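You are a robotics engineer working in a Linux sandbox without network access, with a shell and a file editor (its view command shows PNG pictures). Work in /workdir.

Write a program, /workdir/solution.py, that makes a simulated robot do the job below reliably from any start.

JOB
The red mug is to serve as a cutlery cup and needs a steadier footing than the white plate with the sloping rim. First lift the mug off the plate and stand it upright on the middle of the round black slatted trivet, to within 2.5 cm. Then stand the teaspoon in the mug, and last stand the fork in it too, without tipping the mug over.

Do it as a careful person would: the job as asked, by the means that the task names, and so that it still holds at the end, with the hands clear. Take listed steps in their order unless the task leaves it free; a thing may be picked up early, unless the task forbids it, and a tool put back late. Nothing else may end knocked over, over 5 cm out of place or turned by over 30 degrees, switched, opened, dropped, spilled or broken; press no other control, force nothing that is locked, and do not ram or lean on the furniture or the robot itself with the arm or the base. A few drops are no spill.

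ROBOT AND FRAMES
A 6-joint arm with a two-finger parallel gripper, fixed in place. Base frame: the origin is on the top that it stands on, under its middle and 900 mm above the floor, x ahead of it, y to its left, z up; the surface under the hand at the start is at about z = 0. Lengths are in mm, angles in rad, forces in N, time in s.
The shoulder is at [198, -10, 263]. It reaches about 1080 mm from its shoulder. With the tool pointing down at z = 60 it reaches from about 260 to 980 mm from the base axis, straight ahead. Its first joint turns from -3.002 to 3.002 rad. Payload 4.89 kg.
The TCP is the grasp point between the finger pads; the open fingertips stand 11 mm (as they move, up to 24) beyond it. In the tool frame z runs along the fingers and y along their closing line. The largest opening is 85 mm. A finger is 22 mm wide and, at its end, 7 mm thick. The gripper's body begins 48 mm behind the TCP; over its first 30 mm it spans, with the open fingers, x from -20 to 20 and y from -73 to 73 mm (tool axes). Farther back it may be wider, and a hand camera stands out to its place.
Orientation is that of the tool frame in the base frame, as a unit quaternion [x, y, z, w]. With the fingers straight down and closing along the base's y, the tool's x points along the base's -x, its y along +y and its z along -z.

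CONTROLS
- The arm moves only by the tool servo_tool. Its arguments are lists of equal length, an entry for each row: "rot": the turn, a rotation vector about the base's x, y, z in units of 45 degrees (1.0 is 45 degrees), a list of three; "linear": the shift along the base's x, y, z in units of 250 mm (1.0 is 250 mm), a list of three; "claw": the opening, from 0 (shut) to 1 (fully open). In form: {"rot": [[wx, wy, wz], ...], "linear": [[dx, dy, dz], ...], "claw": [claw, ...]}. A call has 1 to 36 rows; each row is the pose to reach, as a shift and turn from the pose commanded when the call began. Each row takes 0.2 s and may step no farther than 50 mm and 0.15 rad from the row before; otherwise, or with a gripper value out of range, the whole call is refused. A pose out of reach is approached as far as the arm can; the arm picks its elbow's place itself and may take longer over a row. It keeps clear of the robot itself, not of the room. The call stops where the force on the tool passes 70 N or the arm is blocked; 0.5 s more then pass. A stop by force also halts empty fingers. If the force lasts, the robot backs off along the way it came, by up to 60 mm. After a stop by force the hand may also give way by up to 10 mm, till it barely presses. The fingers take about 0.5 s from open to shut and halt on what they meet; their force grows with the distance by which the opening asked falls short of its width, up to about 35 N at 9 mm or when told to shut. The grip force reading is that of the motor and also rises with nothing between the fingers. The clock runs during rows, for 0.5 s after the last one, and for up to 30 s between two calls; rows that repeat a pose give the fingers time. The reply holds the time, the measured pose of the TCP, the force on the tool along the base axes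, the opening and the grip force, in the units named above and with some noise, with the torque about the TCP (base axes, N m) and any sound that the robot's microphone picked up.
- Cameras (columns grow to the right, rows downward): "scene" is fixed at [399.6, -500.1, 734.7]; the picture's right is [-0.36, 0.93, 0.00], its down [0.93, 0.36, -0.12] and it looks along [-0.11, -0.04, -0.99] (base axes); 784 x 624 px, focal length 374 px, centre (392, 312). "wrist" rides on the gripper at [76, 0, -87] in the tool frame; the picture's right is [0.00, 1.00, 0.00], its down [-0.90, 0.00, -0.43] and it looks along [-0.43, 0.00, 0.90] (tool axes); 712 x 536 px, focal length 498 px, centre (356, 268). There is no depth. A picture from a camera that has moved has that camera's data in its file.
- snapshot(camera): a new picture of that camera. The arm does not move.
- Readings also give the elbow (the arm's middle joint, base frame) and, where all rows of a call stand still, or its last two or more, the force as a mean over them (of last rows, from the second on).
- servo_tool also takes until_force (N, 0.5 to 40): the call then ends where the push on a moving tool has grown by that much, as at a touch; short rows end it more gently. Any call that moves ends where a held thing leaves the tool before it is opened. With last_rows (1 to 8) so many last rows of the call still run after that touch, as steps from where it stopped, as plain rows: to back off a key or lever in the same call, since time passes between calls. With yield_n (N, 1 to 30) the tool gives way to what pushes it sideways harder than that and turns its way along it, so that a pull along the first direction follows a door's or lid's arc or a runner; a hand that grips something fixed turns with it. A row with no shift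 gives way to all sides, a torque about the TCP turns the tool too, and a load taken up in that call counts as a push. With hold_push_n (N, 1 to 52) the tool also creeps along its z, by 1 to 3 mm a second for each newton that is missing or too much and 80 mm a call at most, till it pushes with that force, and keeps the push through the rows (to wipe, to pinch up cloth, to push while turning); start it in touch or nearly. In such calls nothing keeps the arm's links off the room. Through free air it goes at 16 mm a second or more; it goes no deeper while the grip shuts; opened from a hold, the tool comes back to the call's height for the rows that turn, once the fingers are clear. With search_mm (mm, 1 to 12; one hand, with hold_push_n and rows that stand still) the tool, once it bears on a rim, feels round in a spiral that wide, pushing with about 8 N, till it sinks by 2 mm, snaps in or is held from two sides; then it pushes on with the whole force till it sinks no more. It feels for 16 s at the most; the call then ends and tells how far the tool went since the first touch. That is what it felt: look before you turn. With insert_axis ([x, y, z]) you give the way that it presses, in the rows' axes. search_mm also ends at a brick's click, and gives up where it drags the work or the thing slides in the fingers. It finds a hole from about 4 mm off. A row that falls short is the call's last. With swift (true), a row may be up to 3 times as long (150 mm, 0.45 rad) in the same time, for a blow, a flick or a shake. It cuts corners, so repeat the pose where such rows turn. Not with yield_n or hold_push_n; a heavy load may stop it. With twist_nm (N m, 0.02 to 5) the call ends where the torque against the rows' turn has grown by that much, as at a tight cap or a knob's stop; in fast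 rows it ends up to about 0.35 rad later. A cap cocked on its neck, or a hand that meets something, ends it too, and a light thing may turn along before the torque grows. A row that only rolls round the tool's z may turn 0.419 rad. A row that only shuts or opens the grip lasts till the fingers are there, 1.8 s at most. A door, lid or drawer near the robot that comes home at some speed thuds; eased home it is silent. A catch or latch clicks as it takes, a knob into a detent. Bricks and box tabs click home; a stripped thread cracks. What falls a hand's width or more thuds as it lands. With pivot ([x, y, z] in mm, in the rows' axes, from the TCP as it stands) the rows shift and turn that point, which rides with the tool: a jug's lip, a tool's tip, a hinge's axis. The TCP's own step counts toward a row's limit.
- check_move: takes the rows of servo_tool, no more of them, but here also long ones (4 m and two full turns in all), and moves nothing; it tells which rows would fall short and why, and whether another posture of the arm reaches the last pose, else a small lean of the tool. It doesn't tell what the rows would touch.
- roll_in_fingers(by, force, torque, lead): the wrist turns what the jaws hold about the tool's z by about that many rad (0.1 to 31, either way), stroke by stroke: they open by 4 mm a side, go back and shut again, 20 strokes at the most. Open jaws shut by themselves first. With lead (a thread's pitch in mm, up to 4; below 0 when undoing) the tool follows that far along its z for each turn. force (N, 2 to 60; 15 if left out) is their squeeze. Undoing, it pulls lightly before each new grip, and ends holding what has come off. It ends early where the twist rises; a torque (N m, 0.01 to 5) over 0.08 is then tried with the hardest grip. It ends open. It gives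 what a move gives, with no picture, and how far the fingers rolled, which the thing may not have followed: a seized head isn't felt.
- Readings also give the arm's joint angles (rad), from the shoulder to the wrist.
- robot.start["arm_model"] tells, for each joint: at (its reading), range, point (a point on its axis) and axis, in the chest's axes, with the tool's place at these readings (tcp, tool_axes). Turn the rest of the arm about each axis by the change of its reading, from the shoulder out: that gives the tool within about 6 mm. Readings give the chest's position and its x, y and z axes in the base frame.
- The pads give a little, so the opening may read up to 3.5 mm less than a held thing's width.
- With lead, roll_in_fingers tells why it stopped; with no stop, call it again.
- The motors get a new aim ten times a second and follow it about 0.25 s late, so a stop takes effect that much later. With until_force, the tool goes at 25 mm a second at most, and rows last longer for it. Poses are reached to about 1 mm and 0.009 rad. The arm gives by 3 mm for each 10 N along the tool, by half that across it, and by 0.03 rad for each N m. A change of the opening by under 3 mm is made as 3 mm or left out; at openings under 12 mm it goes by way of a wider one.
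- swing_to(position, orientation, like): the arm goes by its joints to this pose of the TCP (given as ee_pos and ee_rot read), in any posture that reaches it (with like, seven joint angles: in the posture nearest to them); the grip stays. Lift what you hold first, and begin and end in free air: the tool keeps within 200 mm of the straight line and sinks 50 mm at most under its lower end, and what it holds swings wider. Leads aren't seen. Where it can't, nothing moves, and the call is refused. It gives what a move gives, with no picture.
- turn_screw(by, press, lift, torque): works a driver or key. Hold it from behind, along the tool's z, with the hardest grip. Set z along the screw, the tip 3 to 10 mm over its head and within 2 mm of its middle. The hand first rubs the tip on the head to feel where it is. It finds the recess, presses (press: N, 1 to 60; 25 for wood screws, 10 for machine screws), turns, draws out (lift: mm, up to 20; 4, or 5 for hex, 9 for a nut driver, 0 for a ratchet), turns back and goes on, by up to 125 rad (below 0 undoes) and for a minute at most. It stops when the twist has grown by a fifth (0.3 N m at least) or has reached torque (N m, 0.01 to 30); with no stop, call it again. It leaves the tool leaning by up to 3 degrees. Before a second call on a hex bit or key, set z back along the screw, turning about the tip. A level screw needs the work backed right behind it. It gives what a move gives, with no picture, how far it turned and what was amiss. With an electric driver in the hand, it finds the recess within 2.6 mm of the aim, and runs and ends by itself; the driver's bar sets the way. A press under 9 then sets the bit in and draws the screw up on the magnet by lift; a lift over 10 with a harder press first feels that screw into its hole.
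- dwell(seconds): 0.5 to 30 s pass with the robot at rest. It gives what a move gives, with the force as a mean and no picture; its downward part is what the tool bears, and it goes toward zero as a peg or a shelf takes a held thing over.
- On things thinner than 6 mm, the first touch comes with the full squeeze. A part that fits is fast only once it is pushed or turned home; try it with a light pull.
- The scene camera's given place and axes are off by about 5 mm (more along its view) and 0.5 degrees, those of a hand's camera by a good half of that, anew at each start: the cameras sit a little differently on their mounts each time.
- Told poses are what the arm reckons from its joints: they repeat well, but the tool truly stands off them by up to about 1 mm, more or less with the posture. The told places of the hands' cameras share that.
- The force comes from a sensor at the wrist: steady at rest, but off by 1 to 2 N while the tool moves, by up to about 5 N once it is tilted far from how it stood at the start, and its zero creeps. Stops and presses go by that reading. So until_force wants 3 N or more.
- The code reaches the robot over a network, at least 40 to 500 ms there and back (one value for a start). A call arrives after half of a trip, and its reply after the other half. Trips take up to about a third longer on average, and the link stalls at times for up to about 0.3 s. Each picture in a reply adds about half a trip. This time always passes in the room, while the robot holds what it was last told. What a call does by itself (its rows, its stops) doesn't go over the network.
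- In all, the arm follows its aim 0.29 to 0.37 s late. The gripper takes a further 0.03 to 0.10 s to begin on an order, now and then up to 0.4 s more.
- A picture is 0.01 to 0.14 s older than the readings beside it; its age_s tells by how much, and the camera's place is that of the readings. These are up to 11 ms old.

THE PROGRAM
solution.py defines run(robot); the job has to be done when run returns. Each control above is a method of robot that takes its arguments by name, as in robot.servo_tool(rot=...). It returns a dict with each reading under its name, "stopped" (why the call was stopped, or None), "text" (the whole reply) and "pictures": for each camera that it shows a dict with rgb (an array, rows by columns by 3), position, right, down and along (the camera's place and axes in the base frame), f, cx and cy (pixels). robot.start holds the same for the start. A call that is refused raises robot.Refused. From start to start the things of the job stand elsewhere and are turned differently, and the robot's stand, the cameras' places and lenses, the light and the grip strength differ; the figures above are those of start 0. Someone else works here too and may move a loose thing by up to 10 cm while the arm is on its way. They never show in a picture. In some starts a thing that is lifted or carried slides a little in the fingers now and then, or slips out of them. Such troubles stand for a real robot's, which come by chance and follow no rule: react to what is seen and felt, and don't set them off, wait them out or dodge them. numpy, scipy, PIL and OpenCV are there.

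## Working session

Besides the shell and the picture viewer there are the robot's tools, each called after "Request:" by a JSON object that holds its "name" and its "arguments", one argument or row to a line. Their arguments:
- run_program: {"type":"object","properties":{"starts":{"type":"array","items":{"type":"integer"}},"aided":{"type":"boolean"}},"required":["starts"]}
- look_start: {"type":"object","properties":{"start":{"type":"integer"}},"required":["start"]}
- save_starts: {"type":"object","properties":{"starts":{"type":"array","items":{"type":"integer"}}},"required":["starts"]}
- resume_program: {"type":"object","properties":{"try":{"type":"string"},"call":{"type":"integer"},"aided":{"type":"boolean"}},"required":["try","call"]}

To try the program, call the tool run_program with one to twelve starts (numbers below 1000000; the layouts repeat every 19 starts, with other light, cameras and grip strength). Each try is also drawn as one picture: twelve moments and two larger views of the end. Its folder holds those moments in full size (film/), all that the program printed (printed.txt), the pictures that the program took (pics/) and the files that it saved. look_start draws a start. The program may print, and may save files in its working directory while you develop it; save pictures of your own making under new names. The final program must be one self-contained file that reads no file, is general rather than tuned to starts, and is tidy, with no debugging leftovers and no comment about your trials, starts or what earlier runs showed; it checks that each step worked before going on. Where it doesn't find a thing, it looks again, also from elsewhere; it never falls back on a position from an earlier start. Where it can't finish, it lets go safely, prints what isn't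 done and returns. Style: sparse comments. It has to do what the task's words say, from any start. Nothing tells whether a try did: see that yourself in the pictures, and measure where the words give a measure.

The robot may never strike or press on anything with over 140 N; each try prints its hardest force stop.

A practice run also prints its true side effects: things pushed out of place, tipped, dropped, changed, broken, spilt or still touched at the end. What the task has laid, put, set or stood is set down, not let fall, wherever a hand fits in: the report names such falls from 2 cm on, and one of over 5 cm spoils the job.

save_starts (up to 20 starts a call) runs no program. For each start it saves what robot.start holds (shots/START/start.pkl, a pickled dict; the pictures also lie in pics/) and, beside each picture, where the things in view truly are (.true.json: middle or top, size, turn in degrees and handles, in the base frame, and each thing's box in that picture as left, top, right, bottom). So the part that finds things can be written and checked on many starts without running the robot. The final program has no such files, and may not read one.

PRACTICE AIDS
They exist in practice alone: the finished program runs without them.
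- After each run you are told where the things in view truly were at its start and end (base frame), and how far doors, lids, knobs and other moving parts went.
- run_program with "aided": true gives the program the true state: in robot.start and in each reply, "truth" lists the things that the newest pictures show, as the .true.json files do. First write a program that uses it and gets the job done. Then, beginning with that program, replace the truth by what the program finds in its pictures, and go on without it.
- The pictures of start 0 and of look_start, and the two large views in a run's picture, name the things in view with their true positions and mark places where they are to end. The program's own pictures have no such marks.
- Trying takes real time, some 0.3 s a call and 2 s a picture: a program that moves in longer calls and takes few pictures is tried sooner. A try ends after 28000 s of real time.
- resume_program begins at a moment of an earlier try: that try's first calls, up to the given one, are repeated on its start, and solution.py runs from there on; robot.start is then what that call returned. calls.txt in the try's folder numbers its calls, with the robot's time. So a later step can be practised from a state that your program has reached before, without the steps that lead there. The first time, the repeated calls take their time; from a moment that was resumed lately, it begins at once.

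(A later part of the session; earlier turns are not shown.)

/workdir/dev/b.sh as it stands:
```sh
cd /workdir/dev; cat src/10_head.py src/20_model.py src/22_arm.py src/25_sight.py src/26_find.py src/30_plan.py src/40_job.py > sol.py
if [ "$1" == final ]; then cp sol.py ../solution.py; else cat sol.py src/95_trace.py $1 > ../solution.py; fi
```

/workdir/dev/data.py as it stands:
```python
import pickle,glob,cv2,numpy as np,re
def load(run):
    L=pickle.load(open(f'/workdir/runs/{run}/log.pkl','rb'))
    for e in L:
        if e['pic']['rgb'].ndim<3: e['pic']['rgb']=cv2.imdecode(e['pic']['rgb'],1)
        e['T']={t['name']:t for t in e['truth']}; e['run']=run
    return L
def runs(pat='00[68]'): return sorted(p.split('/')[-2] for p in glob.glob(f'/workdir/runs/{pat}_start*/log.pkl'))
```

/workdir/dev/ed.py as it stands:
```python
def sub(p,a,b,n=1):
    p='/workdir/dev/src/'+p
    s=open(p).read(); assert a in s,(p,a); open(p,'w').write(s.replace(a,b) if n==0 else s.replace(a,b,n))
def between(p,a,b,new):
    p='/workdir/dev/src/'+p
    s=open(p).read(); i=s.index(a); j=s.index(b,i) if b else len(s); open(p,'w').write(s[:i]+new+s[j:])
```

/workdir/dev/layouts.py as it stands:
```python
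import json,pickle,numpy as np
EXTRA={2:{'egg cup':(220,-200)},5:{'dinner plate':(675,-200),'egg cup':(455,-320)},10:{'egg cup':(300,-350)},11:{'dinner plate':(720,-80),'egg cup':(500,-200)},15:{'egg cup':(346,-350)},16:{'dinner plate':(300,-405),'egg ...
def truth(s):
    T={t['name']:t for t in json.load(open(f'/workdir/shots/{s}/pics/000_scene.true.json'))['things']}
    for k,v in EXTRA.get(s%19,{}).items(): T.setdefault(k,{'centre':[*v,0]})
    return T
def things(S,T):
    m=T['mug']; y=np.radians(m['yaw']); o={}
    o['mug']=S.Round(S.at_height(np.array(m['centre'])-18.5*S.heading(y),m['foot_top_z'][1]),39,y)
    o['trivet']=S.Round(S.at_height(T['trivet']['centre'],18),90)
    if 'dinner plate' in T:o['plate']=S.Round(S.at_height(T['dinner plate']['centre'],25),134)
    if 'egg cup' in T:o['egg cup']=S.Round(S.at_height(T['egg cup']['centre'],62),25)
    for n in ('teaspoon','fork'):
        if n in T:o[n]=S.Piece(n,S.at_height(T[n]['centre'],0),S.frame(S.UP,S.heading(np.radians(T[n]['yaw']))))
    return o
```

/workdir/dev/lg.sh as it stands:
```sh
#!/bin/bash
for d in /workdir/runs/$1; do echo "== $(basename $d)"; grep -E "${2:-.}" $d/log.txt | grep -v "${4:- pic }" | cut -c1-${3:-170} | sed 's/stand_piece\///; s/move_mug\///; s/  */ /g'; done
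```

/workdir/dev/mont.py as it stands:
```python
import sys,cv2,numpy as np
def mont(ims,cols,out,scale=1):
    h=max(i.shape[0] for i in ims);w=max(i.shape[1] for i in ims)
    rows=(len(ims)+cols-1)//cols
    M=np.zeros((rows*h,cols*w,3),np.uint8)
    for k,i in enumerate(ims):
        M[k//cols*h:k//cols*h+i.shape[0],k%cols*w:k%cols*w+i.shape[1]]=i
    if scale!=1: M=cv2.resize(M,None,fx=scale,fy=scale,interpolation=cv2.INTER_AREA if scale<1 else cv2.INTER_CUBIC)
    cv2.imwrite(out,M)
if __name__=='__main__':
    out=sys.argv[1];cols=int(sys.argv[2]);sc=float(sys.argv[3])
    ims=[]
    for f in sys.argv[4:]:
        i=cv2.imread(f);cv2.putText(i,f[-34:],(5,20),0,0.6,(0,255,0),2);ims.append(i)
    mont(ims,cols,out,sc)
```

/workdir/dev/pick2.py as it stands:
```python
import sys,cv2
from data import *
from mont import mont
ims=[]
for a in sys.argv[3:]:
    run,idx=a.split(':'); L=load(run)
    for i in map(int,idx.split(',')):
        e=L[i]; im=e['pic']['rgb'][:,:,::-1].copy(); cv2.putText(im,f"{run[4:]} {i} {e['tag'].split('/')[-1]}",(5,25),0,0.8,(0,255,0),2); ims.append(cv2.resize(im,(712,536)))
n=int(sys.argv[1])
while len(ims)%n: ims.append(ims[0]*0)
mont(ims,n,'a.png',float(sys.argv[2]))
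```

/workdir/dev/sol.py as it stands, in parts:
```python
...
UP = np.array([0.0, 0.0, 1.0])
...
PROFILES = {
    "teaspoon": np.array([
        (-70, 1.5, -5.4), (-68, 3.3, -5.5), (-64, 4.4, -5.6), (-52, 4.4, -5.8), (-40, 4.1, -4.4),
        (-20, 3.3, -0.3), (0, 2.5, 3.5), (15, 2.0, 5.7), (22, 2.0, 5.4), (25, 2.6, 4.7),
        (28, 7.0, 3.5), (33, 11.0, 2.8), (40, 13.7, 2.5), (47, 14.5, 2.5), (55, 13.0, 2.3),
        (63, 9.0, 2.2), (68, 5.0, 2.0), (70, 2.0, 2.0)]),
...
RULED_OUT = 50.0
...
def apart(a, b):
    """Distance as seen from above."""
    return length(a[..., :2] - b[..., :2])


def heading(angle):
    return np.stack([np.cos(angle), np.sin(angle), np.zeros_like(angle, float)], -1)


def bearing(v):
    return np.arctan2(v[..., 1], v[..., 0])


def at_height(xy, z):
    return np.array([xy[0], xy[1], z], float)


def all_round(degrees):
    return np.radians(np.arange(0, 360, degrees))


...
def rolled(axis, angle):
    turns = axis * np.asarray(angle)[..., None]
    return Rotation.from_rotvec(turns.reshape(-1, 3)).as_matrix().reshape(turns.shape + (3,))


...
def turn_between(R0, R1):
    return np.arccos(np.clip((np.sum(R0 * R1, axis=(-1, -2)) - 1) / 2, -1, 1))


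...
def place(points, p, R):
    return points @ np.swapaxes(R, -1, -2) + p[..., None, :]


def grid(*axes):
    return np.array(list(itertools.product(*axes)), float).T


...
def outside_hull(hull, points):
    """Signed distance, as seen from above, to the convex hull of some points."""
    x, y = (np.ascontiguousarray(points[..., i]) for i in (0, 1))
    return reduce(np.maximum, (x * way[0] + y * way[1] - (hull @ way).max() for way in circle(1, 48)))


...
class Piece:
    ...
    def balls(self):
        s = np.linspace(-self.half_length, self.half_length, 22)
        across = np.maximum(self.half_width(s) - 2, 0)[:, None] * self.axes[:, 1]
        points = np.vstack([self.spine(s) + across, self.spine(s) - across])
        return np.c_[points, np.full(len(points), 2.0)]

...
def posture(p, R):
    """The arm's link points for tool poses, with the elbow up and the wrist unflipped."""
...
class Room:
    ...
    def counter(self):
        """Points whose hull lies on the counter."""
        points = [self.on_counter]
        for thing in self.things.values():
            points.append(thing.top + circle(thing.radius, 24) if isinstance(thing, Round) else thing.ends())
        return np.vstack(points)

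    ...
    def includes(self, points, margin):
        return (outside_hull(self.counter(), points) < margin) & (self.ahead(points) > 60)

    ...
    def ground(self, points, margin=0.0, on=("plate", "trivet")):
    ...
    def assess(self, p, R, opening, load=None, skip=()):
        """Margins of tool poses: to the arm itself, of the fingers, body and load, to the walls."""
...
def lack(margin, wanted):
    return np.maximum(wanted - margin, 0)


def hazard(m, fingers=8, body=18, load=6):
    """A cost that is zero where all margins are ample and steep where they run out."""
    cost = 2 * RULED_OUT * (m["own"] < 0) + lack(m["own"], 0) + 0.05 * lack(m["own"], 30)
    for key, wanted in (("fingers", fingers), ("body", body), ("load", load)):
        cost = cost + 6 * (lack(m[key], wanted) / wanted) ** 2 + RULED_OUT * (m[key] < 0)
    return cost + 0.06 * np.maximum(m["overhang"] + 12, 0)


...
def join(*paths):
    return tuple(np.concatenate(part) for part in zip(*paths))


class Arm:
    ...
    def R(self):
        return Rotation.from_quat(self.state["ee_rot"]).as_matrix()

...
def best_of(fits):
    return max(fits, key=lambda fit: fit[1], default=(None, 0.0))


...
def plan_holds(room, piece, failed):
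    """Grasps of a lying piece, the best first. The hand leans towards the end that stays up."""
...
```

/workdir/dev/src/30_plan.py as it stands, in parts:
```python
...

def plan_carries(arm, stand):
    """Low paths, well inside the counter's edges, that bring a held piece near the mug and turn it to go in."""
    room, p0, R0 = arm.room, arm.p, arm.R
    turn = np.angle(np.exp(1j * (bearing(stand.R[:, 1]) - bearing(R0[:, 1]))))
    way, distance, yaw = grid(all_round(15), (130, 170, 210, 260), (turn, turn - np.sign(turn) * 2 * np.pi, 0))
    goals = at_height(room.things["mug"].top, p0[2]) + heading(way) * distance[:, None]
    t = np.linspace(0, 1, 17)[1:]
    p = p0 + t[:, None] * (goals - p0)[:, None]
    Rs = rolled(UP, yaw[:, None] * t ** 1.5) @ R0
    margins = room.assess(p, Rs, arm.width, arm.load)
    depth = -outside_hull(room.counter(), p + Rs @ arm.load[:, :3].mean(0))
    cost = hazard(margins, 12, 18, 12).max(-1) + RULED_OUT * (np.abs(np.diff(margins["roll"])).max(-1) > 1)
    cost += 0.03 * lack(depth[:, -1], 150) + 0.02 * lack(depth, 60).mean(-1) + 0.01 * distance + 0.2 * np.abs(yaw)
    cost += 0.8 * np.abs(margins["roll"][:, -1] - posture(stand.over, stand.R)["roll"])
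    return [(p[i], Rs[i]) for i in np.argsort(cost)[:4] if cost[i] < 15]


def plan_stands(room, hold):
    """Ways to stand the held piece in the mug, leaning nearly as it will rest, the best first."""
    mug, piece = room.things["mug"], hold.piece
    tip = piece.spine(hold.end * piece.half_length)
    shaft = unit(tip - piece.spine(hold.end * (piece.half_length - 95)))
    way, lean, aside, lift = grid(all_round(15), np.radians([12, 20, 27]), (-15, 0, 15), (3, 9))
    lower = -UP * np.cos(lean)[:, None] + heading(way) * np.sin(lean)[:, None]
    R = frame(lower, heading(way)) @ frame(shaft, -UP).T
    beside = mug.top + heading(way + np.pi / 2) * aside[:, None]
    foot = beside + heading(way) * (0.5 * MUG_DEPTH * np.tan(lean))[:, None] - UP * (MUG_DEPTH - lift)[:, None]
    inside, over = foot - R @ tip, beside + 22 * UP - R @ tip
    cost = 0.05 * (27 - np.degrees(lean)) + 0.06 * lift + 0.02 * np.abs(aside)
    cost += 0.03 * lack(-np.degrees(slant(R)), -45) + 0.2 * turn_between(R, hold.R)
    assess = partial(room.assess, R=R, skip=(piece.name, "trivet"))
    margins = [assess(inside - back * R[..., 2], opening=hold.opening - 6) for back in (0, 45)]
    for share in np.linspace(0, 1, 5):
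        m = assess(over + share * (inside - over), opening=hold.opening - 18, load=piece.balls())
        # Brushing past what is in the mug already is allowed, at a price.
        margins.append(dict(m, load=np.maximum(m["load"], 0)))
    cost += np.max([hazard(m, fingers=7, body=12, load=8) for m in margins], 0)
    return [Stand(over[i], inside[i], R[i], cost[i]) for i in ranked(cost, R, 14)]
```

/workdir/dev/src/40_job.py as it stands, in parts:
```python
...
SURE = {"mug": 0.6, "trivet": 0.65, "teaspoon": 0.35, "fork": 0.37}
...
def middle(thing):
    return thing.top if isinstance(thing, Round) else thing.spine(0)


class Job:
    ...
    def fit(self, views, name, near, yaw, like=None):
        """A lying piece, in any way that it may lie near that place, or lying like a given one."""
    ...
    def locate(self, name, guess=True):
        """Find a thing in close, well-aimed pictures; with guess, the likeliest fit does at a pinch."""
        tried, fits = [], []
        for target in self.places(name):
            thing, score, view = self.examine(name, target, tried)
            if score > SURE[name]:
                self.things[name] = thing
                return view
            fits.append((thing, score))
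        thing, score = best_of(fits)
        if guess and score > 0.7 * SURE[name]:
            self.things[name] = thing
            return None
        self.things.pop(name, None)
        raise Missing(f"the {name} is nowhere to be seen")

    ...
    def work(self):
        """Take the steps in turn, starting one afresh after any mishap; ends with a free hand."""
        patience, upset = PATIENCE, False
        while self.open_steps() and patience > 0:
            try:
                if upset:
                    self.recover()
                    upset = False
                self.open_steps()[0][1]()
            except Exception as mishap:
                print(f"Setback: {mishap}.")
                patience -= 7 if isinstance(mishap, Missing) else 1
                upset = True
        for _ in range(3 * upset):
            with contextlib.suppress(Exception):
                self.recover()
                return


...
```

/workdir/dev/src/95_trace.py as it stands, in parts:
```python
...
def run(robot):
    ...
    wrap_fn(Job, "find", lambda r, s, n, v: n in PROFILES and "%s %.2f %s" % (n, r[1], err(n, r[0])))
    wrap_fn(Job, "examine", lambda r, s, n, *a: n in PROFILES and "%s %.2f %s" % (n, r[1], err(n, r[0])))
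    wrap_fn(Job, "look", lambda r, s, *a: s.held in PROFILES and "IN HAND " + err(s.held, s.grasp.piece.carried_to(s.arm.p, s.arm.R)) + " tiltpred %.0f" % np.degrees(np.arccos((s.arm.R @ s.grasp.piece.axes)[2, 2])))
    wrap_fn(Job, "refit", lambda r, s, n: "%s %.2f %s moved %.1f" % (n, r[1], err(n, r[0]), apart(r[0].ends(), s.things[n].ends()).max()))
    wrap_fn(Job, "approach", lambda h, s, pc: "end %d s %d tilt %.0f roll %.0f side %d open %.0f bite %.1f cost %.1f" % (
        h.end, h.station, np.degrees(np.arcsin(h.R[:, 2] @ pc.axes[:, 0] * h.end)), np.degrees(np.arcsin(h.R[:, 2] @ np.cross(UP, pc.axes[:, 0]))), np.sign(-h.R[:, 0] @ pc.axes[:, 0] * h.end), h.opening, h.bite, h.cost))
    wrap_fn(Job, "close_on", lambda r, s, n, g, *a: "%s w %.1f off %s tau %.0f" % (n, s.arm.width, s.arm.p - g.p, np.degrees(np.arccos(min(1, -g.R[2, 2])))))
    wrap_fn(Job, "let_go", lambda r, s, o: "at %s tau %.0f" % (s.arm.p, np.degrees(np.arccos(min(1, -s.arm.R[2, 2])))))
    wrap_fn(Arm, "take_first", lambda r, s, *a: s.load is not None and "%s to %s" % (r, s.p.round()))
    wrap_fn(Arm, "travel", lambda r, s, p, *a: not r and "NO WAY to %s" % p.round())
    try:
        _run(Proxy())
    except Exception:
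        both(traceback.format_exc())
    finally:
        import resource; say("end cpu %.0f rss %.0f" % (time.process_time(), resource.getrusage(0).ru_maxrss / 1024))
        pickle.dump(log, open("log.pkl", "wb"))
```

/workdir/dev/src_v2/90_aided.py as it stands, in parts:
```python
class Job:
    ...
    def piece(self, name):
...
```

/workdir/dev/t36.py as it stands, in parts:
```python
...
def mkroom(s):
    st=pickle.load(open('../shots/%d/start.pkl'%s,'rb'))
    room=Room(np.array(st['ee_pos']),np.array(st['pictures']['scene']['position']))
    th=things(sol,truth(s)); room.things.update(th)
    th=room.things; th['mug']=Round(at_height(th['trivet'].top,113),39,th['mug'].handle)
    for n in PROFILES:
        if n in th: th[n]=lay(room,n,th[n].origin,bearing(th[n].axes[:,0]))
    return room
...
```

```bash
cd /workdir/dev && ./lg.sh '029_start64' '.' 170 zzzz | sed -n '/let_go/,$p' | head -48; echo; grep -n -B8 -A6 'passed its limit' ../runs/029_start64/log.txt | head -30 | cut -c1-200
```

```text
 42 let_go at [624.4 24.2 83.8] tau 0
 45 pic 11 wrist work/move_mug [625. 25. 165.]
 45 find_mug 0.92 err [-0.1 -0.1 -0.5] tilt 0
 45 find_trivet 0.94 err [ 0.1 -1.9]
 45 pic 12 scene work/still_lies_about/locate/places [625. 25. 165.]
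 52 pic 13 wrist work/still_lies_about/locate/examine [ 469. -171. 201.]
 52 find fork 0.55 err [ 3.4 0.1 -2.3] face 1.0 tilt 0
 52 examine fork 0.55 err [ 3.4 0.1 -2.3] face 1.0 tilt 0
 52 pic 14 scene work/still_lies_about/locate/places [ 469. -171. 201.]
 61 pic 15 wrist work/still_lies_about/locate/examine [481. 44. 201.]
 61 find teaspoon 0.51 err [1. 1.2 1.9] face 1.0 tilt 0
 61 examine teaspoon 0.51 err [1. 1.2 1.9] face 1.0 tilt 0
 71 approach end -1 s 12 tilt 36 roll 0 side 1 open 23 bite 9.9 cost 0.4
 71 pic 16 wrist work/take_piece/refit [452. 33. 102.]
 71 refit teaspoon 0.39 err [-3. 1. 2.3] face 1.0 tilt 0 moved 4.1
 79 pic 17 wrist work/take_piece/refit [451. 37. 26.]
 79 refit teaspoon 0.01 err [27. 73.8 19.4] face 1.0 tilt 13 moved 29.7
 79 raise the teaspoon is not between the fingers [451.3 37.3 26.4]
 79 ## Setback: the teaspoon is not between the fingers.
 88 pic 18 wrist work/still_lies_about/locate/examine [456. 46. 206.]
 88 find teaspoon 0.48 err [-2.7 -0.7 2.9] face 0.9 tilt 13
 94 pic 19 wrist work/still_lies_about/locate/examine [354. 73. 205.]
 94 find teaspoon 0.47 err [-3.3 -1.1 2.7] face 0.9 tilt 13
 98 pic 20 wrist work/still_lies_about/locate/examine [334. 115. 192.]
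 98 find teaspoon 0.58 err [-3.2 -2.4 2.1] face 1.0 tilt 13
 98 examine teaspoon 0.49 err [-3.3 -1.8 2.2] face 1.0 tilt 13
 109 approach end -1 s 12 tilt 44 roll 0 side 1 open 23 bite 12.0 cost 0.9
 109 pic 21 wrist work/take_piece/refit [365. 33. 100.]
 109 refit teaspoon 0.36 err [-2.6 -0.1 2.7] face 1.0 tilt 13 moved 2.4
 117 pic 22 wrist work/take_piece/refit [367. 32. 27.]
 117 refit teaspoon 0.15 err [-0.1 -0.7 2.7] face 1.0 tilt 13 moved 2.6
 120 close_on teaspoon w 6.1 off [ 0.1 -0.5 0.7] tau 44
 125 take_first True to [512. -41. 71.]
 128 STOP stopped in row 10: the held thing left the tool; the command [] at [543.1 -30.4 198.1] w 0.0 F [-1.7, 0.2, -1.2]
 128 raise stopped in row 10: the held thing left the tool [543.1 -30.4 198.1]
 128 ## Setback: stopped in row 10: the held thing left the tool.
 129 STOP ['heard: thud, thud'] at [543.4 -30.5 208.2] w 0.0 F [-1.7, 0.3, -1.9]
 135 pic 23 wrist work/seen_in_mug [604. 50. 296.]
 135 find_mug 0.98 err [-0.8 2.8 -0.2] tilt 0
 135 find_trivet 0.95 err [0.3 1.3]
 135 find_standing teaspoon 0.16 err [-812. -616.8 158.8] face 0.4 tilt 176
 139 pic 24 wrist work/seen_in_mug [589. 85. 285.]
 139 find_mug 0.98 err [-2.2 2.4 -1.1] tilt 0
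 139 find_trivet 0.95 err [-2.7 3.1]
 139 find_standing teaspoon 0.20 err [ 701.3 608.2 -459.4] face -0.5 tilt 176
 144 pic 25 wrist work/seen_in_mug [600. -13. 291.]
 144 find_mug 0.89 err [-0.8 2.8 0.2] tilt 0
 144 find_trivet 0.91 err [0.1 1.3]

488- 1243 pic 193 wrist work/stand_piece/still_lies_about/locate/examine [ 313. -348.  188.]
489- 1243     find teaspoon 0.21 err [  467.4  -382.7 -1074.3] face -0.9 tilt 176
490- 1248 pic 194 wrist work/stand_piece/still_lies_about/locate/examine [ 394. -359.  177.]
491- 1248     find teaspoon 0.19 err [-329.8 -370.3 1125. ] face 0.9 tilt 176
492- 1248     examine teaspoon 0.19 err [-329.8 -370.3 1125. ] face 0.9 tilt 176
493- 1255 pic 195 wrist work/stand_piece/still_lies_about/locate/examine [595. 130. 192.]
494- 1255     find teaspoon 0.18 err [ -32.2 -248.9 -877.2] face -0.9 tilt 176
495- 1255     examine teaspoon 0.18 err [ -32.2 -248.9 -877.2] face -0.9 tilt 176
496: 1265   STOP stopped in row 12: the force on the tool passed its limit at [] at [ 473.7 -364.   111.5] w 85.3 F [-0.3, 2.1, 0.8]
497: 1265   raise stopped in row 12: the force on the tool passed its limit at 70 N (the readings  [ 473.7 -364.   111.5]
498: 1265 ## Setback: stopped in row 12: the force on the tool passed its limit at 70 N (the readings are from after the stop).
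499- 1272 pic 196 wrist work/stand_piece/still_lies_about/locate/examine [ 471. -377.  188.]
500- 1272     find teaspoon 0.22 err [ -52.2  531.8 1029.6] face 1.0 tilt 176
501- 1279 pic 197 wrist work/stand_piece/still_lies_about/locate/examine [ 596. -324.  203.]
502- 1279     find teaspoon 0.22 err [ 438.5 -207.  1037.4] face 0.9 tilt 176
503- 1285 pic 198 wrist work/stand_piece/still_lies_about/locate/examine [ 524. -283.  203.]
504- 1285     find teaspoon 0.17 err [ 584.6 -491.8  821.1] face 1.0 tilt 176
```

View /workdir/runs/029_start64/film.png

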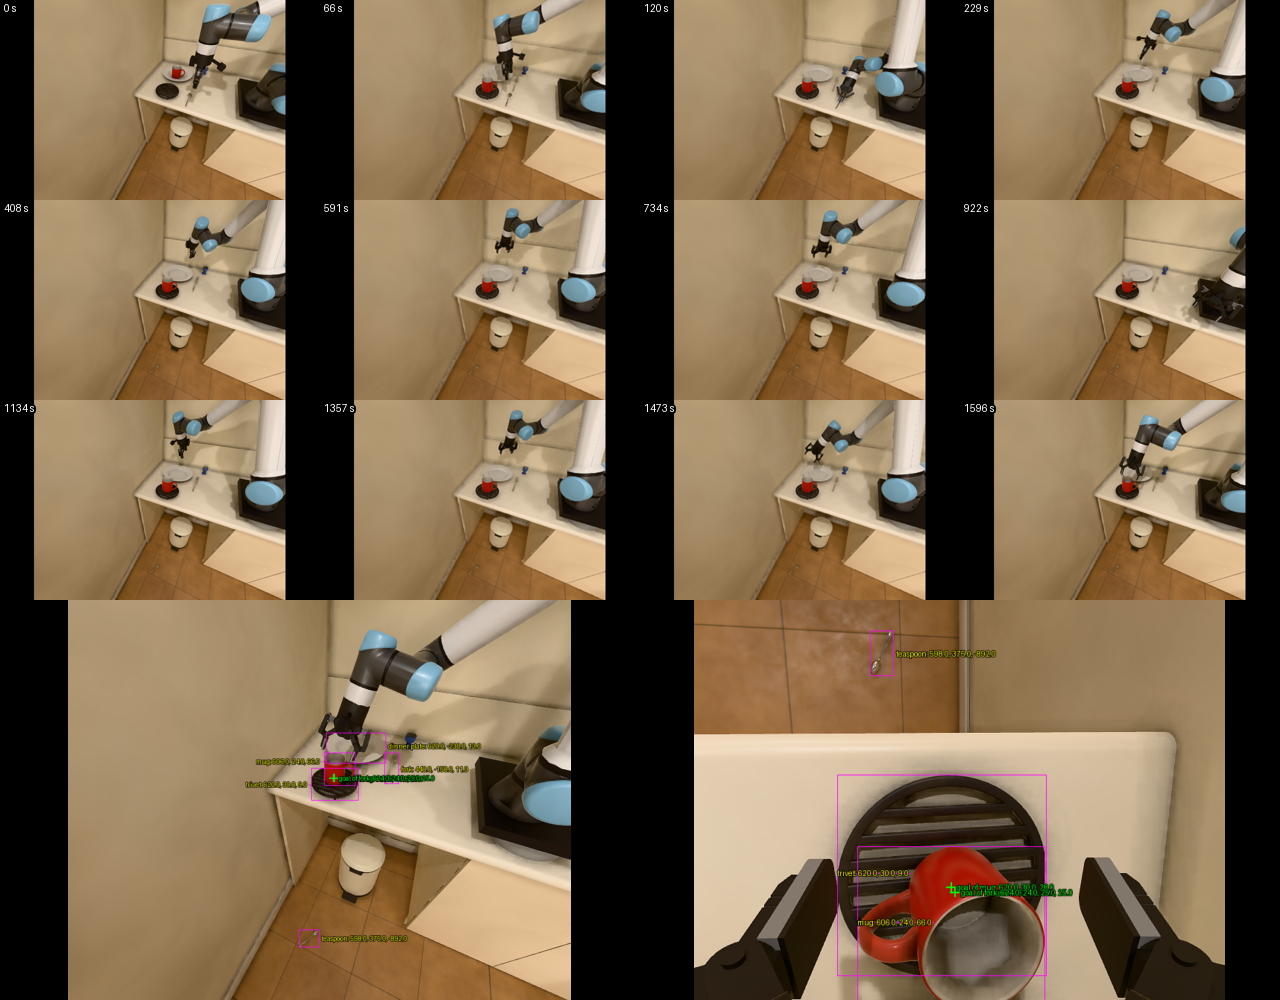

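```bash
cd /workdir/dev && grep -nE ' 12[56][0-9]\.' ../runs/029_start64/calls.txt | cut -c1-220; cat > t40.py <<'E'
import sol as S, numpy as np
from data import *
np.set_printoptions(precision=2,suppress=True)
L=load('029_start64')
for i in (194,195,196): e=L[i]; print(i,e['p'],e['R'][:,2],e['R'][:,0],S.posture(e['p'],e['R'])['w1'],S.posture(e['p'],e['R'])['w2'])
print([ (e['p'].round()) for e in L if e['p'][2]<150 and 'examine' in e['tag']])
print(min(e['p'][1] for e in L))
E
python t40.py; python pick2.py 3 0.55 029_start64:194,195,196; ls ../runs/029_start64 | head
```

```text
581:581 1250.2 s check_move
582:582 1254.6 s servo_tool
583:583 1255.0 s snapshot
584:584 1258.3 s check_move
585:585 1261.9 s servo_tool
586:586 1264.8 s servo_tool
587:587 1267.2 s servo_tool
588:588 1268.4 s servo_tool
589:589 1268.7 s check_move
194 [ 393.7 -359.   177.3] [-0.29 -0.51 -0.81] [-0.4  -0.71  0.58] [ 299.35 -256.    353.32] [ 396.5  -165.16  353.32]
195 [595.  130.1 192.5] [ 0.3  -0.13 -0.94] [ 0.81 -0.48  0.33] [434.4   23.71 390.76] [425.99 156.45 390.76]
196 [ 471.4 -377.3  187.8] [ 0.02 -0.43 -0.9 ] [-0.55 -0.76  0.35] [ 304.09 -288.31  371.19] [ 405.6  -202.37  371.19]
[array([ 713., -134.,  140.])]
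-377.3
calls.txt
film
film.png
log.pkl
log.txt
pics
printed.txt
solution.py
```

View /workdir/dev/a.png

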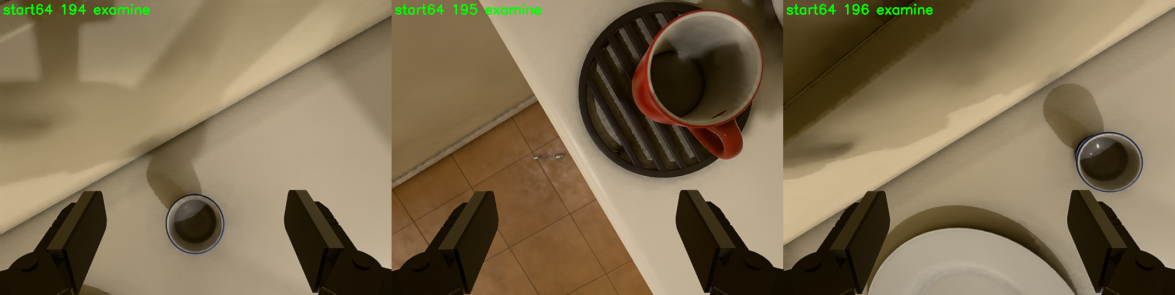

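```bash
cd /workdir/dev && cat > e1.py <<'E'
from ed import *
between('30_plan.py','def plan_carries(','def plan_stands(','''def plan_carries(arm, stand):
    """Low paths, well inside the counter's edges, that bring a held piece near the mug and turn it to go in."""
    room, p0, R0 = arm.room, arm.p, arm.R
    turn = np.angle(np.exp(1j * (bearing(stand.R[:, 1]) - bearing(R0[:, 1]))))
    tip_up = Rotation.from_matrix((rolled(UP, turn) @ R0).T @ stand.R).as_rotvec()
    way, distance, yaw, tipped = grid(all_round(15), (130, 170, 210, 260),
                                      (turn, turn - np.sign(turn) * 2 * np.pi, 0), (1, 0))
    goals = at_height(room.things["mug"].top, p0[2]) + heading(way) * distance[:, None]
    going, tipping = np.clip(np.arange(1, 23) / 16, 0, 1), np.clip(np.arange(-15, 7) / 6, 0, 1)
    p = p0 + going[:, None] * (goals - p0)[:, None]
    Rs = rolled(UP, yaw[:, None] * going ** 1.5) @ R0 @ rolled(tip_up, tipped[:, None] * tipping)
    held = place(arm.load[:, :3], p, Rs)
    p[..., 2] += lack((held[..., 2] - room.ground(held, 15)).min(-1), 16) * (tipping > 0)
    margins = room.assess(p, Rs, arm.width, arm.load)
    depth = -outside_hull(room.counter(), held.mean(-2))
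    cost = hazard(margins, 12, 18, 12).max(-1) + RULED_OUT * (np.abs(np.diff(margins["roll"])).max(-1) > 1)
    cost += 0.03 * lack(depth[:, -1], 200) + 0.02 * lack(depth, 60).mean(-1) + 0.01 * distance + 0.2 * np.abs(yaw)
    cost += 0.8 * np.abs(margins["roll"][:, -1] - posture(stand.over, stand.R)["roll"]) + 4 * (1 - tipped)
    return [(p[i], Rs[i]) for i in np.argsort(cost)[:5] if cost[i] < 20]


''')
sub('40_job.py','''        thing, score = best_of(fits)
        if guess and score > 0.7 * SURE[name]:''','''        thing, score = best_of(fit for fit in fits if fit[1] and self.room.includes(middle(fit[0]), -20))
        if guess and score > 0.7 * SURE[name]:''')
sub('40_job.py','patience -= 7 if','patience -= 9 if')
sub('95_trace.py','''"%s to %s" % (r, s.p.round()))''','''"%s to %s low %.0f" % (r, s.p.round(), place(s.load[:, :3], s.p, s.R)[:, 2].min()))''')
E
python e1.py && ./b.sh && ls t2[0-9].py t3*.py | xargs grep -l plan_carries; cat t36.py | head -50
```

```text
t32.py
import sol
from sol import *
from layouts import *
import pickle,sys
def mkroom(s):
    st=pickle.load(open('../shots/%d/start.pkl'%s,'rb'))
    room=Room(np.array(st['ee_pos']),np.array(st['pictures']['scene']['position']))
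    th=things(sol,truth(s)); room.things.update(th)
    th=room.things; th['mug']=Round(at_height(th['trivet'].top,113),39,th['mug'].handle)
    for n in PROFILES:
        if n in th: th[n]=lay(room,n,th[n].origin,bearing(th[n].axes[:,0]))
    return room
def lay(room,n,c,yaw,roll=0):
    o,a=lying(n,room.ground,*np.array([[c[0],c[1],yaw,roll]]).T); return Piece(n,o[0],a[0])
def samples(seed,N):
    rng=np.random.default_rng(seed)
    while N:
        s=rng.integers(19); n=rng.choice(list(PROFILES)); room=mkroom(s)
        if n not in room.things or 'plate' not in room.things: continue
        pc=room.things.pop(n)
        if n=='fork': room.things.pop('teaspoon',None)
        q=lay(room,n,pc.origin+rng.uniform(40,100)*heading(rng.uniform(0,7)),bearing(pc.axes[:,0])+rng.uniform(-.3,.3))
        b=q.balls()[:,:3]
        ped=to_pedestal(b*[1,1,0]+80*UP).min()
        if ped<10 or room.ground(b,10).any() or room.gap(b,2)<10: continue
        room.things[n]=q; N-=1
        yield s,n,room,q,ped
if __name__=='__main__':
    bad=0
    for s,n,room,q,ped in samples(int(sys.argv[1]),150):
        H=plan_holds(room,q,[])
        opts=[(h.cost+st.cost,h) for h in H[:3] for st in plan_stands(room,h)[:1]]
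        h=min(opts,key=lambda o:o[0])[1] if opts else None
        if h is None or h.bite<2 or h.cost>8:
            print(s,n,q.origin.round(),'ped %.0f'%ped,'NONE %d'%len(H) if h is None else 'st %d bite %.1f cost %.1f'%(h.station,h.bite,h.cost),flush=True)
```

```bash
cd /workdir/dev && cat > t41.py <<'E'
from t36 import *
import time
np.set_printoptions(precision=0,suppress=True)
class A: pass
for s in range(19):
  row=[]
  for n in PROFILES:
    room=mkroom(s)
    if n not in room.things or 'plate' not in room.things: continue
    if n=='fork': room.things.pop('teaspoon',None)
    q=room.things[n]
    H=plan_holds(room,q,[])
    opts=[(h.cost+st.cost,h,st) for h in H[:6] for st in plan_stands(room,h)[:1]]
    _,h,st=min(opts,key=lambda o:o[0])
    room.things.pop(n)
    a=A(); a.room=room; a.p=h.p+45*h.way_out; a.R=h.R; a.width=6; a.load=h.piece.balls()
    t=time.time(); P=plan_carries(a,st); t=time.time()-t
    if not P: row.append(n[0]+' NONE'); continue
    p,R=P[0]
    row.append('%s n%d z %.0f left %.2f dist %.0f depth %.0f %.1fs'%(n[0],len(P),p[-1][2],turn_between(R[-1],st.R),apart(p[-1],st.over),-outside_hull(room.counter(),p[-1]),t))
  print(s,' | '.join(row))
E
python t41.py
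```

```text
0 t n5 z 111 left 0.12 dist 231 depth 256 1.3s | f n5 z 123 left 0.00 dist 186 depth 224 0.9s
1 t n5 z 133 left 0.02 dist 230 depth 212 1.3s | f n5 z 121 left 0.00 dist 126 depth 182 0.9s
2 t n5 z 131 left 0.00 dist 231 depth 194 1.3s | f n5 z 143 left 0.22 dist 230 depth 194 0.8s
3 t n5 z 100 left 0.00 dist 172 depth 178 1.2s | f n5 z 118 left 0.00 dist 173 depth 178 0.8s
4 t n5 z 103 left 0.18 dist 230 depth 202 1.3s | f n5 z 146 left 0.00 dist 141 depth 124 0.9s
5 t n5 z 104 left 0.00 dist 132 depth 182 1.3s | f n5 z 123 left 0.00 dist 231 depth 238 0.9s
6 t n5 z 109 left 0.00 dist 190 depth 204 1.3s | f n5 z 119 left 0.00 dist 164 depth 204 0.9s
7 t n5 z 102 left 0.26 dist 119 depth 185 1.2s | f n5 z 119 left 0.00 dist 126 depth 185 0.9s
8 t n5 z 128 left 0.00 dist 186 depth 210 1.2s | f n5 z 143 left 0.00 dist 196 depth 210 0.8s
9 t n5 z 125 left 0.00 dist 188 depth 193 1.2s | f n5 z 123 left 0.00 dist 222 depth 217 0.8s
10 t n5 z 102 left 0.52 dist 159 depth 205 1.2s | f n5 z 121 left 0.16 dist 126 depth 182 0.8s
11 t n5 z 100 left 0.00 dist 144 depth 192 1.2s | f n5 z 118 left 0.00 dist 189 depth 209 0.8s
12 t n5 z 130 left 0.00 dist 234 depth 184 1.2s | f n5 z 123 left 0.00 dist 142 depth 155 0.9s
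13 t n5 z 111 left 0.10 dist 231 depth 195 1.2s | f n5 z 119 left 0.00 dist 173 depth 175 0.8s
14 t n5 z 101 left 0.38 dist 205 depth 195 1.2s | f n5 z 123 left 0.31 dist 177 depth 175 0.8s
15 t n5 z 103 left 0.19 dist 146 depth 192 1.2s | f n5 z 141 left 0.00 dist 236 depth 216 0.8s
16 t n5 z 100 left 0.00 dist 194 depth 210 1.2s | f n5 z 121 left 0.00 dist 182 depth 210 0.8s
17 t n5 z 100 left 0.00 dist 188 depth 210 1.2s | f n5 z 119 left 0.00 dist 126 depth 182 0.8s
18 t n5 z 125 left 0.00 dist 194 depth 175 1.3s | f n5 z 126 left 0.02 dist 143 depth 124 0.8s/workdir/dev/t41.py:20: DeprecationWarning: Conversion of an array with ndim > 0 to a scalar is deprecated, and will error in future. Ensure you extract a single element from your array before performing this operation. (Deprecated NumPy 1.25.)
  row.append('%s n%d z %.0f left %.2f dist %.0f depth %.0f %.1fs'%(n[0],len(P),p[-1][2],turn_between(R[-1],st.R),apart(p[-1],st.over),-outside_hull(room.counter(),p[-1]),t))
```

```bash
cd /workdir/dev && cat > e1.py <<'E'
from ed import *
sub('30_plan.py','(130, 170, 210, 260),','(105, 130, 170, 230),')
sub('30_plan.py','0.03 * lack(depth[:, -1], 200) + 0.02 * lack(depth, 60).mean(-1) + 0.01 * distance','0.025 * lack(depth[:, -1], 200) + 0.02 * lack(depth, 60).mean(-1) + 0.025 * distance')
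sub('30_plan.py','if cost[i] < 20]','if cost[i] < 24]')
E
python e1.py && ./b.sh && python t41.py 2>/dev/null
```

```text
0 t n5 z 111 left 0.00 dist 188 depth 193 1.3s | f n5 z 123 left 0.12 dist 146 depth 192 0.9s
1 t n5 z 133 left 0.02 dist 250 depth 221 1.3s | f n5 z 139 left 0.00 dist 102 depth 164 0.8s
2 t n5 z 111 left 0.00 dist 148 depth 139 1.2s | f n5 z 148 left 0.22 dist 190 depth 175 0.9s
3 t n5 z 100 left 0.00 dist 132 depth 158 1.3s | f n5 z 118 left 0.00 dist 134 depth 158 0.8s
4 t n5 z 103 left 0.18 dist 150 depth 162 1.3s | f n5 z 146 left 0.00 dist 141 depth 124 0.9s
5 t n5 z 104 left 0.00 dist 132 depth 182 1.3s | f n5 z 123 left 0.00 dist 146 depth 124 0.8s
6 t n5 z 109 left 0.00 dist 190 depth 204 1.3s | f n5 z 137 left 0.00 dist 102 depth 164 0.8s
7 t n5 z 120 left 0.00 dist 95 depth 167 1.3s | f n5 z 137 left 0.00 dist 102 depth 167 0.8s
8 t n5 z 128 left 0.00 dist 186 depth 210 1.3s | f n5 z 118 left 0.44 dist 131 depth 164 0.8s
9 t n5 z 100 left 0.00 dist 148 depth 168 1.3s | f n5 z 123 left 0.00 dist 142 depth 168 0.8s
10 t n5 z 120 left 0.00 dist 101 depth 164 1.2s | f n5 z 139 left 0.16 dist 102 depth 164 0.9s
11 t n5 z 100 left 0.00 dist 144 depth 192 1.2s | f n5 z 118 left 0.00 dist 150 depth 182 0.8s
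12 t n5 z 111 left 0.10 dist 151 depth 124 1.2s | f n5 z 123 left 0.00 dist 142 depth 155 0.8s
13 t n5 z 111 left 0.10 dist 191 depth 175 1.3s | f n5 z 119 left 0.00 dist 134 depth 155 0.8s
14 t n5 z 119 left 0.00 dist 101 depth 143 1.2s | f n5 z 123 left 0.00 dist 137 depth 155 0.8s
15 t n5 z 103 left 0.19 dist 146 depth 192 1.2s | f n5 z 119 left 0.00 dist 156 depth 168 0.8s
16 t n5 z 100 left 0.00 dist 154 depth 182 1.2s | f n5 z 121 left 0.00 dist 142 depth 182 0.9s
17 t n5 z 100 left 0.03 dist 148 depth 182 1.2s | f n5 z 137 left 0.00 dist 102 depth 164 0.8s
18 t n5 z 125 left 0.00 dist 194 depth 175 1.2s | f n5 z 126 left 0.02 dist 143 depth 124 0.8s
```

Request:
{"name": "run_program", "arguments": {
  "starts": [64,69,70,71,72,73],
  "aided": true
}}

```text
start 64: the program ran to its end; ended at 255 s after 143 calls; force stops 0; side effects: none; picture: runs/030_start64/film.png
truly, at the start (base frame, mm): mug middle [602.0, -183.0, 54.0], turned 179.0 degrees; trivet middle [620.0, 30.0, 9.0], turned 180.0 degrees; teaspoon middle [450.0, 50.0, 7.0], turned -90.0 degrees; clean mug top [620.0, -183.0, 13.0], turned 179.0 degrees; fork middle [440.0, -150.0, 11.0], turned -90.0 degrees
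truly, at the end (base frame, mm): mug middle [609.0, 27.0, 66.0], turned 179.0 degrees; trivet middle [620.0, 30.0, 9.0], turned 180.0 degrees; teaspoon middle [631.0, 22.0, 84.0], turned -82.0 degrees; clean mug top [627.0, 27.0, 25.0], turned 179.0 degrees; fork middle [620.0, 52.0, 104.0], turned 93.0 degrees; dinner plate middle [620.0, -230.0, 13.0], turned 180.0 degrees
Setback: the mug has slid in the fingers.
Setback: stopped in row 7: the held thing left the tool.
Done: the mug stands 8 mm from the trivet's middle, with the teaspoon and the fork in it.

start 69: the program ran to its end; ended at 212 s after 118 calls; force stops 0; side effects: none; picture: runs/030_start69/film.png
truly, at the start (base frame, mm): mug middle [532.0, -232.0, 54.0], turned 180.0 degrees; trivet middle [752.0, 87.0, 9.0], turned 91.0 degrees; teaspoon middle [365.0, 41.0, 7.0], turned -130.0 degrees; clean mug top [550.0, -232.0, 13.0], turned 180.0 degrees; fork middle [305.0, -106.0, 11.0], turned -24.0 degrees; dinner plate middle [589.0, -230.0, 13.0], turned 180.0 degrees
truly, at the end (base frame, mm): mug middle [747.0, 78.0, 66.0], turned 179.0 degrees; trivet middle [752.0, 87.0, 9.0], turned 91.0 degrees; teaspoon middle [767.0, 71.0, 84.0], turned -39.0 degrees; clean mug top [765.0, 78.0, 25.0], turned 179.0 degrees; fork middle [793.0, 80.0, 107.0], turned -15.0 degrees; dinner plate middle [589.0, -230.0, 13.0], turned 180.0 degrees
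Setback: the teaspoon is not between the fingers.
Done: the mug stands 15 mm from the trivet's middle, with the teaspoon and the fork in it.

start 70: the program ran to its end; ended at 190 s after 105 calls; force stops 0; side effects: none; picture: runs/030_start70/film.png
truly, at the start (base frame, mm): mug middle [548.0, -256.0, 54.0], turned -180.0 degrees; trivet middle [734.0, 39.0, 9.0], turned -5.0 degrees; teaspoon middle [378.0, -23.0, 7.0], turned 174.0 degrees; clean mug top [566.0, -256.0, 13.0], turned -180.0 degrees; fork middle [298.0, -225.0, 11.0], turned -82.0 degrees; egg cup middle [364.0, -350.0, 31.0], turned 180.0 degrees; dinner plate middle [584.0, -230.0, 13.0], turned 180.0 degrees
truly, at the end (base frame, mm): mug middle [717.0, 35.0, 66.0], turned -180.0 degrees; trivet middle [734.0, 39.0, 9.0], turned -5.0 degrees; teaspoon middle [748.0, 20.0, 86.0], turned -177.0 degrees; clean mug top [735.0, 35.0, 25.0], turned -180.0 degrees; fork middle [740.0, 11.0, 104.0], turned -76.0 degrees; dinner plate middle [584.0, -230.0, 13.0], turned -180.0 degrees
Setback: the teaspoon is not between the fingers.
Done: the mug stands 2 mm from the trivet's middle, with the teaspoon and the fork in it.

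start 71: the program ran to its end; ended at 213 s after 109 calls; force stops 0; side effects: none; picture: runs/030_start71/film.png
truly, at the start (base frame, mm): mug middle [560.0, -200.0, 54.0], turned -180.0 degrees; trivet middle [702.0, 99.0, 9.0], turned 124.0 degrees; teaspoon middle [374.0, 68.0, 7.0], turned -97.0 degrees; clean mug top [578.0, -200.0, 13.0], turned -180.0 degrees; fork middle [256.0, -169.0, 11.0], turned -63.0 degrees; egg cup middle [352.0, -300.0, 31.0], turned 180.0 degrees; dinner plate middle [572.0, -180.0, 13.0], turned 180.0 degrees
truly, at the end (base frame, mm): mug middle [689.0, 85.0, 66.0], turned 180.0 degrees; trivet middle [702.0, 99.0, 9.0], turned 124.0 degrees; teaspoon middle [708.0, 80.0, 84.0], turned -90.0 degrees; clean mug top [707.0, 85.0, 25.0], turned 180.0 degrees; fork middle [703.0, 111.0, 105.0], turned 81.0 degrees; dinner plate middle [572.0, -180.0, 13.0], turned 180.0 degrees
Done: the mug stands 13 mm from the trivet's middle, with the teaspoon and the fork in it.

start 72: the program ran to its end; ended at 176 s after 96 calls; force stops 0; side effects: none; picture: runs/030_start72/film.png
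truly, at the start (base frame, mm): mug middle [545.0, -250.0, 54.0], turned -180.0 degrees; trivet middle [510.0, 67.0, 9.0], turned -80.0 degrees; teaspoon middle [350.0, -131.0, 7.0], turned 115.0 degrees; clean mug top [563.0, -250.0, 13.0], turned -180.0 degrees; fork middle [297.0, -292.0, 11.0], turned -179.0 degrees; dinner plate middle [566.0, -230.0, 13.0], turned 180.0 degrees; egg cup middle [346.0, -350.0, 31.0], turned 180.0 degrees
truly, at the end (base frame, mm): mug middle [507.0, 47.0, 66.0], turned 175.0 degrees; trivet middle [510.0, 67.0, 9.0], turned -80.0 degrees; teaspoon middle [536.0, 39.0, 83.0], turned 111.0 degrees; fork middle [510.0, 67.0, 104.0], turned 116.0 degrees; dinner plate middle [566.0, -230.0, 13.0], turned -180.0 degrees
Done: the mug stands 24 mm from the trivet's middle, with the teaspoon and the fork in it.

start 73: the program ran to its end; ended at 256 s after 142 calls; force stops 0; side effects: none; picture: runs/030_start73/film.png
truly, at the start (base frame, mm): mug middle [266.0, -440.0, 54.0], turned 136.0 degrees; trivet middle [567.0, -318.0, 9.0], turned -129.0 degrees; teaspoon middle [339.0, -71.0, 7.0], turned -23.0 degrees; clean mug top [279.0, -453.0, 13.0], turned 136.0 degrees; fork middle [233.0, -233.0, 11.0], turned -135.0 degrees
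truly, at the end (base frame, mm): mug middle [555.0, -312.0, 66.0], turned 136.0 degrees; trivet middle [567.0, -318.0, 9.0], turned -129.0 degrees; teaspoon middle [577.0, -322.0, 85.0], turned -44.0 degrees; clean mug top [568.0, -324.0, 25.0], turned 136.0 degrees; fork middle [576.0, -349.0, 105.0], turned -57.0 degrees; dinner plate middle [304.0, -417.0, 13.0], turned 135.0 degrees
Setback: the mug has slid in the fingers.
Setback: stopped in row 6: the held thing left the tool.
Done: the mug stands 4 mm from the trivet's middle, with the teaspoon and the fork in it.
```

```bash
cd /workdir/dev && cat t33.py; ./lg.sh '030_start72' '.' 150 | sed -n '/at \[ 51/,$p' | head -60; python t33.py 030_start72 030_start71 2>&1 | tail -40
```

```text
import sys
from data import *
L=load(sys.argv[1])
last=None
for i,e in enumerate(L):
    T={t['name']:t for t in e['truth']}
    s=' | '.join('%s %s tilt %s z %s yaw %s'%(n,T[n]['centre'],T[n]['tilt'],T[n]['foot_top_z'],T[n]['yaw']) for n in ('trivet','mug') if n in T)
    if s!=last and s: print(i,e['tag'],s)
    last=s or last
print(L[-1]['truth'])
0 work/move_mug/locate/examine trivet [510.0, 67.0, 9.0] tilt 0 z [0.0, 18.0] yaw -80.0 | mug [545.0, -250.0, 54.0] tilt 0 z [6.0, 101.0] yaw -180.0
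2 work/move_mug/take_mug trivet [510.0, 67.0, 9.0] tilt 0 z [0.0, 18.0] yaw -80.0 | mug [568.0, -230.0, 54.0] tilt 0 z [6.0, 101.0] yaw 180.0
5 work/move_mug/carry_mug/held_mug trivet [510.0, 67.0, 9.0] tilt 0 z [0.0, 18.0] yaw -80.0 | mug [568.0, -230.0, 80.0] tilt 0 z [33.0, 128.0] yaw 180.0
6 work/move_mug/carry_mug/held_mug trivet [510.0, 67.0, 9.0] tilt 0 z [0.0, 18.0] yaw -80.0 | mug [557.0, -183.0, 73.0] tilt 2 z [23.0, 123.0] yaw 180.0
7 work/move_mug/carry_mug/held_mug trivet [510.0, 67.0, 9.0] tilt 0 z [0.0, 18.0] yaw -80.0 | mug [557.0, -183.0, 84.0] tilt 2 z [34.0, 134.0] yaw 180.0
8 work/move_mug/carry_mug/held_mug trivet [510.0, 67.0, 9.0] tilt 0 z [0.0, 18.0] yaw -80.0 | mug [545.0, -135.0, 84.0] tilt 2 z [34.0, 134.0] yaw 180.0
9 work/move_mug/carry_mug/held_mug trivet [510.0, 67.0, 9.0] tilt 0 z [0.0, 18.0] yaw -80.0 | mug [533.0, -88.0, 84.0] tilt 2 z [34.0, 134.0] yaw 180.0
10 work/move_mug/carry_mug/held_mug trivet [510.0, 67.0, 9.0] tilt 0 z [0.0, 18.0] yaw -80.0 | mug [521.0, -40.0, 84.0] tilt 2 z [34.0, 134.0] yaw 180.0
11 work/move_mug/carry_mug/held_mug trivet [510.0, 67.0, 9.0] tilt 0 z [0.0, 18.0] yaw -80.0 | mug [509.0, 7.0, 85.0] tilt 2 z [35.0, 135.0] yaw 180.0
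12 work/move_mug/carry_mug/held_mug trivet [510.0, 67.0, 9.0] tilt 0 z [0.0, 18.0] yaw -80.0 | mug [496.0, 55.0, 84.0] tilt 3 z [33.0, 134.0] yaw 180.0
13 work/move_mug/set_mug_down/held_mug trivet [510.0, 67.0, 9.0] tilt 0 z [0.0, 18.0] yaw -80.0 | mug [496.0, 55.0, 66.0] tilt 3 z [16.0, 116.0] yaw 180.0
14 work/move_mug trivet [510.0, 67.0, 9.0] tilt 0 z [0.0, 18.0] yaw -80.0 | mug [500.0, 55.0, 66.0] tilt 0 z [18.0, 113.0] yaw 180.0
27 work/stand_piece/put_in_mug trivet [510.0, 67.0, 9.0] tilt 0 z [0.0, 18.0] yaw -80.0 | mug [507.0, 47.0, 66.0] tilt 0 z [18.0, 113.0] yaw 175.0
[{'name': 'mug', 'centre': [507.0, 47.0, 66.0], 'size': [116.0, 78.0, 95.0], 'yaw': 175.0, 'tilt': 0, 'foot_top_z': [18.0, 113.0], 'handles': [[453.0, 51.0, 73.0]]}, {'name': 'trivet', 'centre': [510.0, 67.0, 9.0], 'size': [180.0, 180.0, 18.0], 'yaw': -80.0, 'tilt': 0, 'foot_top_z': [0.0, 18.0]}, {'name': 'teaspoon', 'centre': [536.0, 39.0, 83.0], 'size': [140.0, 29.0, 14.0], 'yaw': 111.0, 'tilt': 59, 'foot_top_z': [19.0, 148.0], 'handles': [[540.0, 30.0, 100.0]]}, {'name': 'fork', 'centre': [510.0, 67.0, 104.0], 'size': [195.0, 25.0, 22.0], 'yaw': 116.0, 'tilt': 49, 'foot_top_z': [23.0, 185.0], 'handles': [[516.0, 53.0, 81.0]]}, {'name': 'dinner plate', 'centre': [566.0, -230.0, 13.0], 'size': [270.0, 266.0, 25.0], 'yaw': -180.0, 'tilt': 0, 'foot_top_z': [0.0, 25.0]}]
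```

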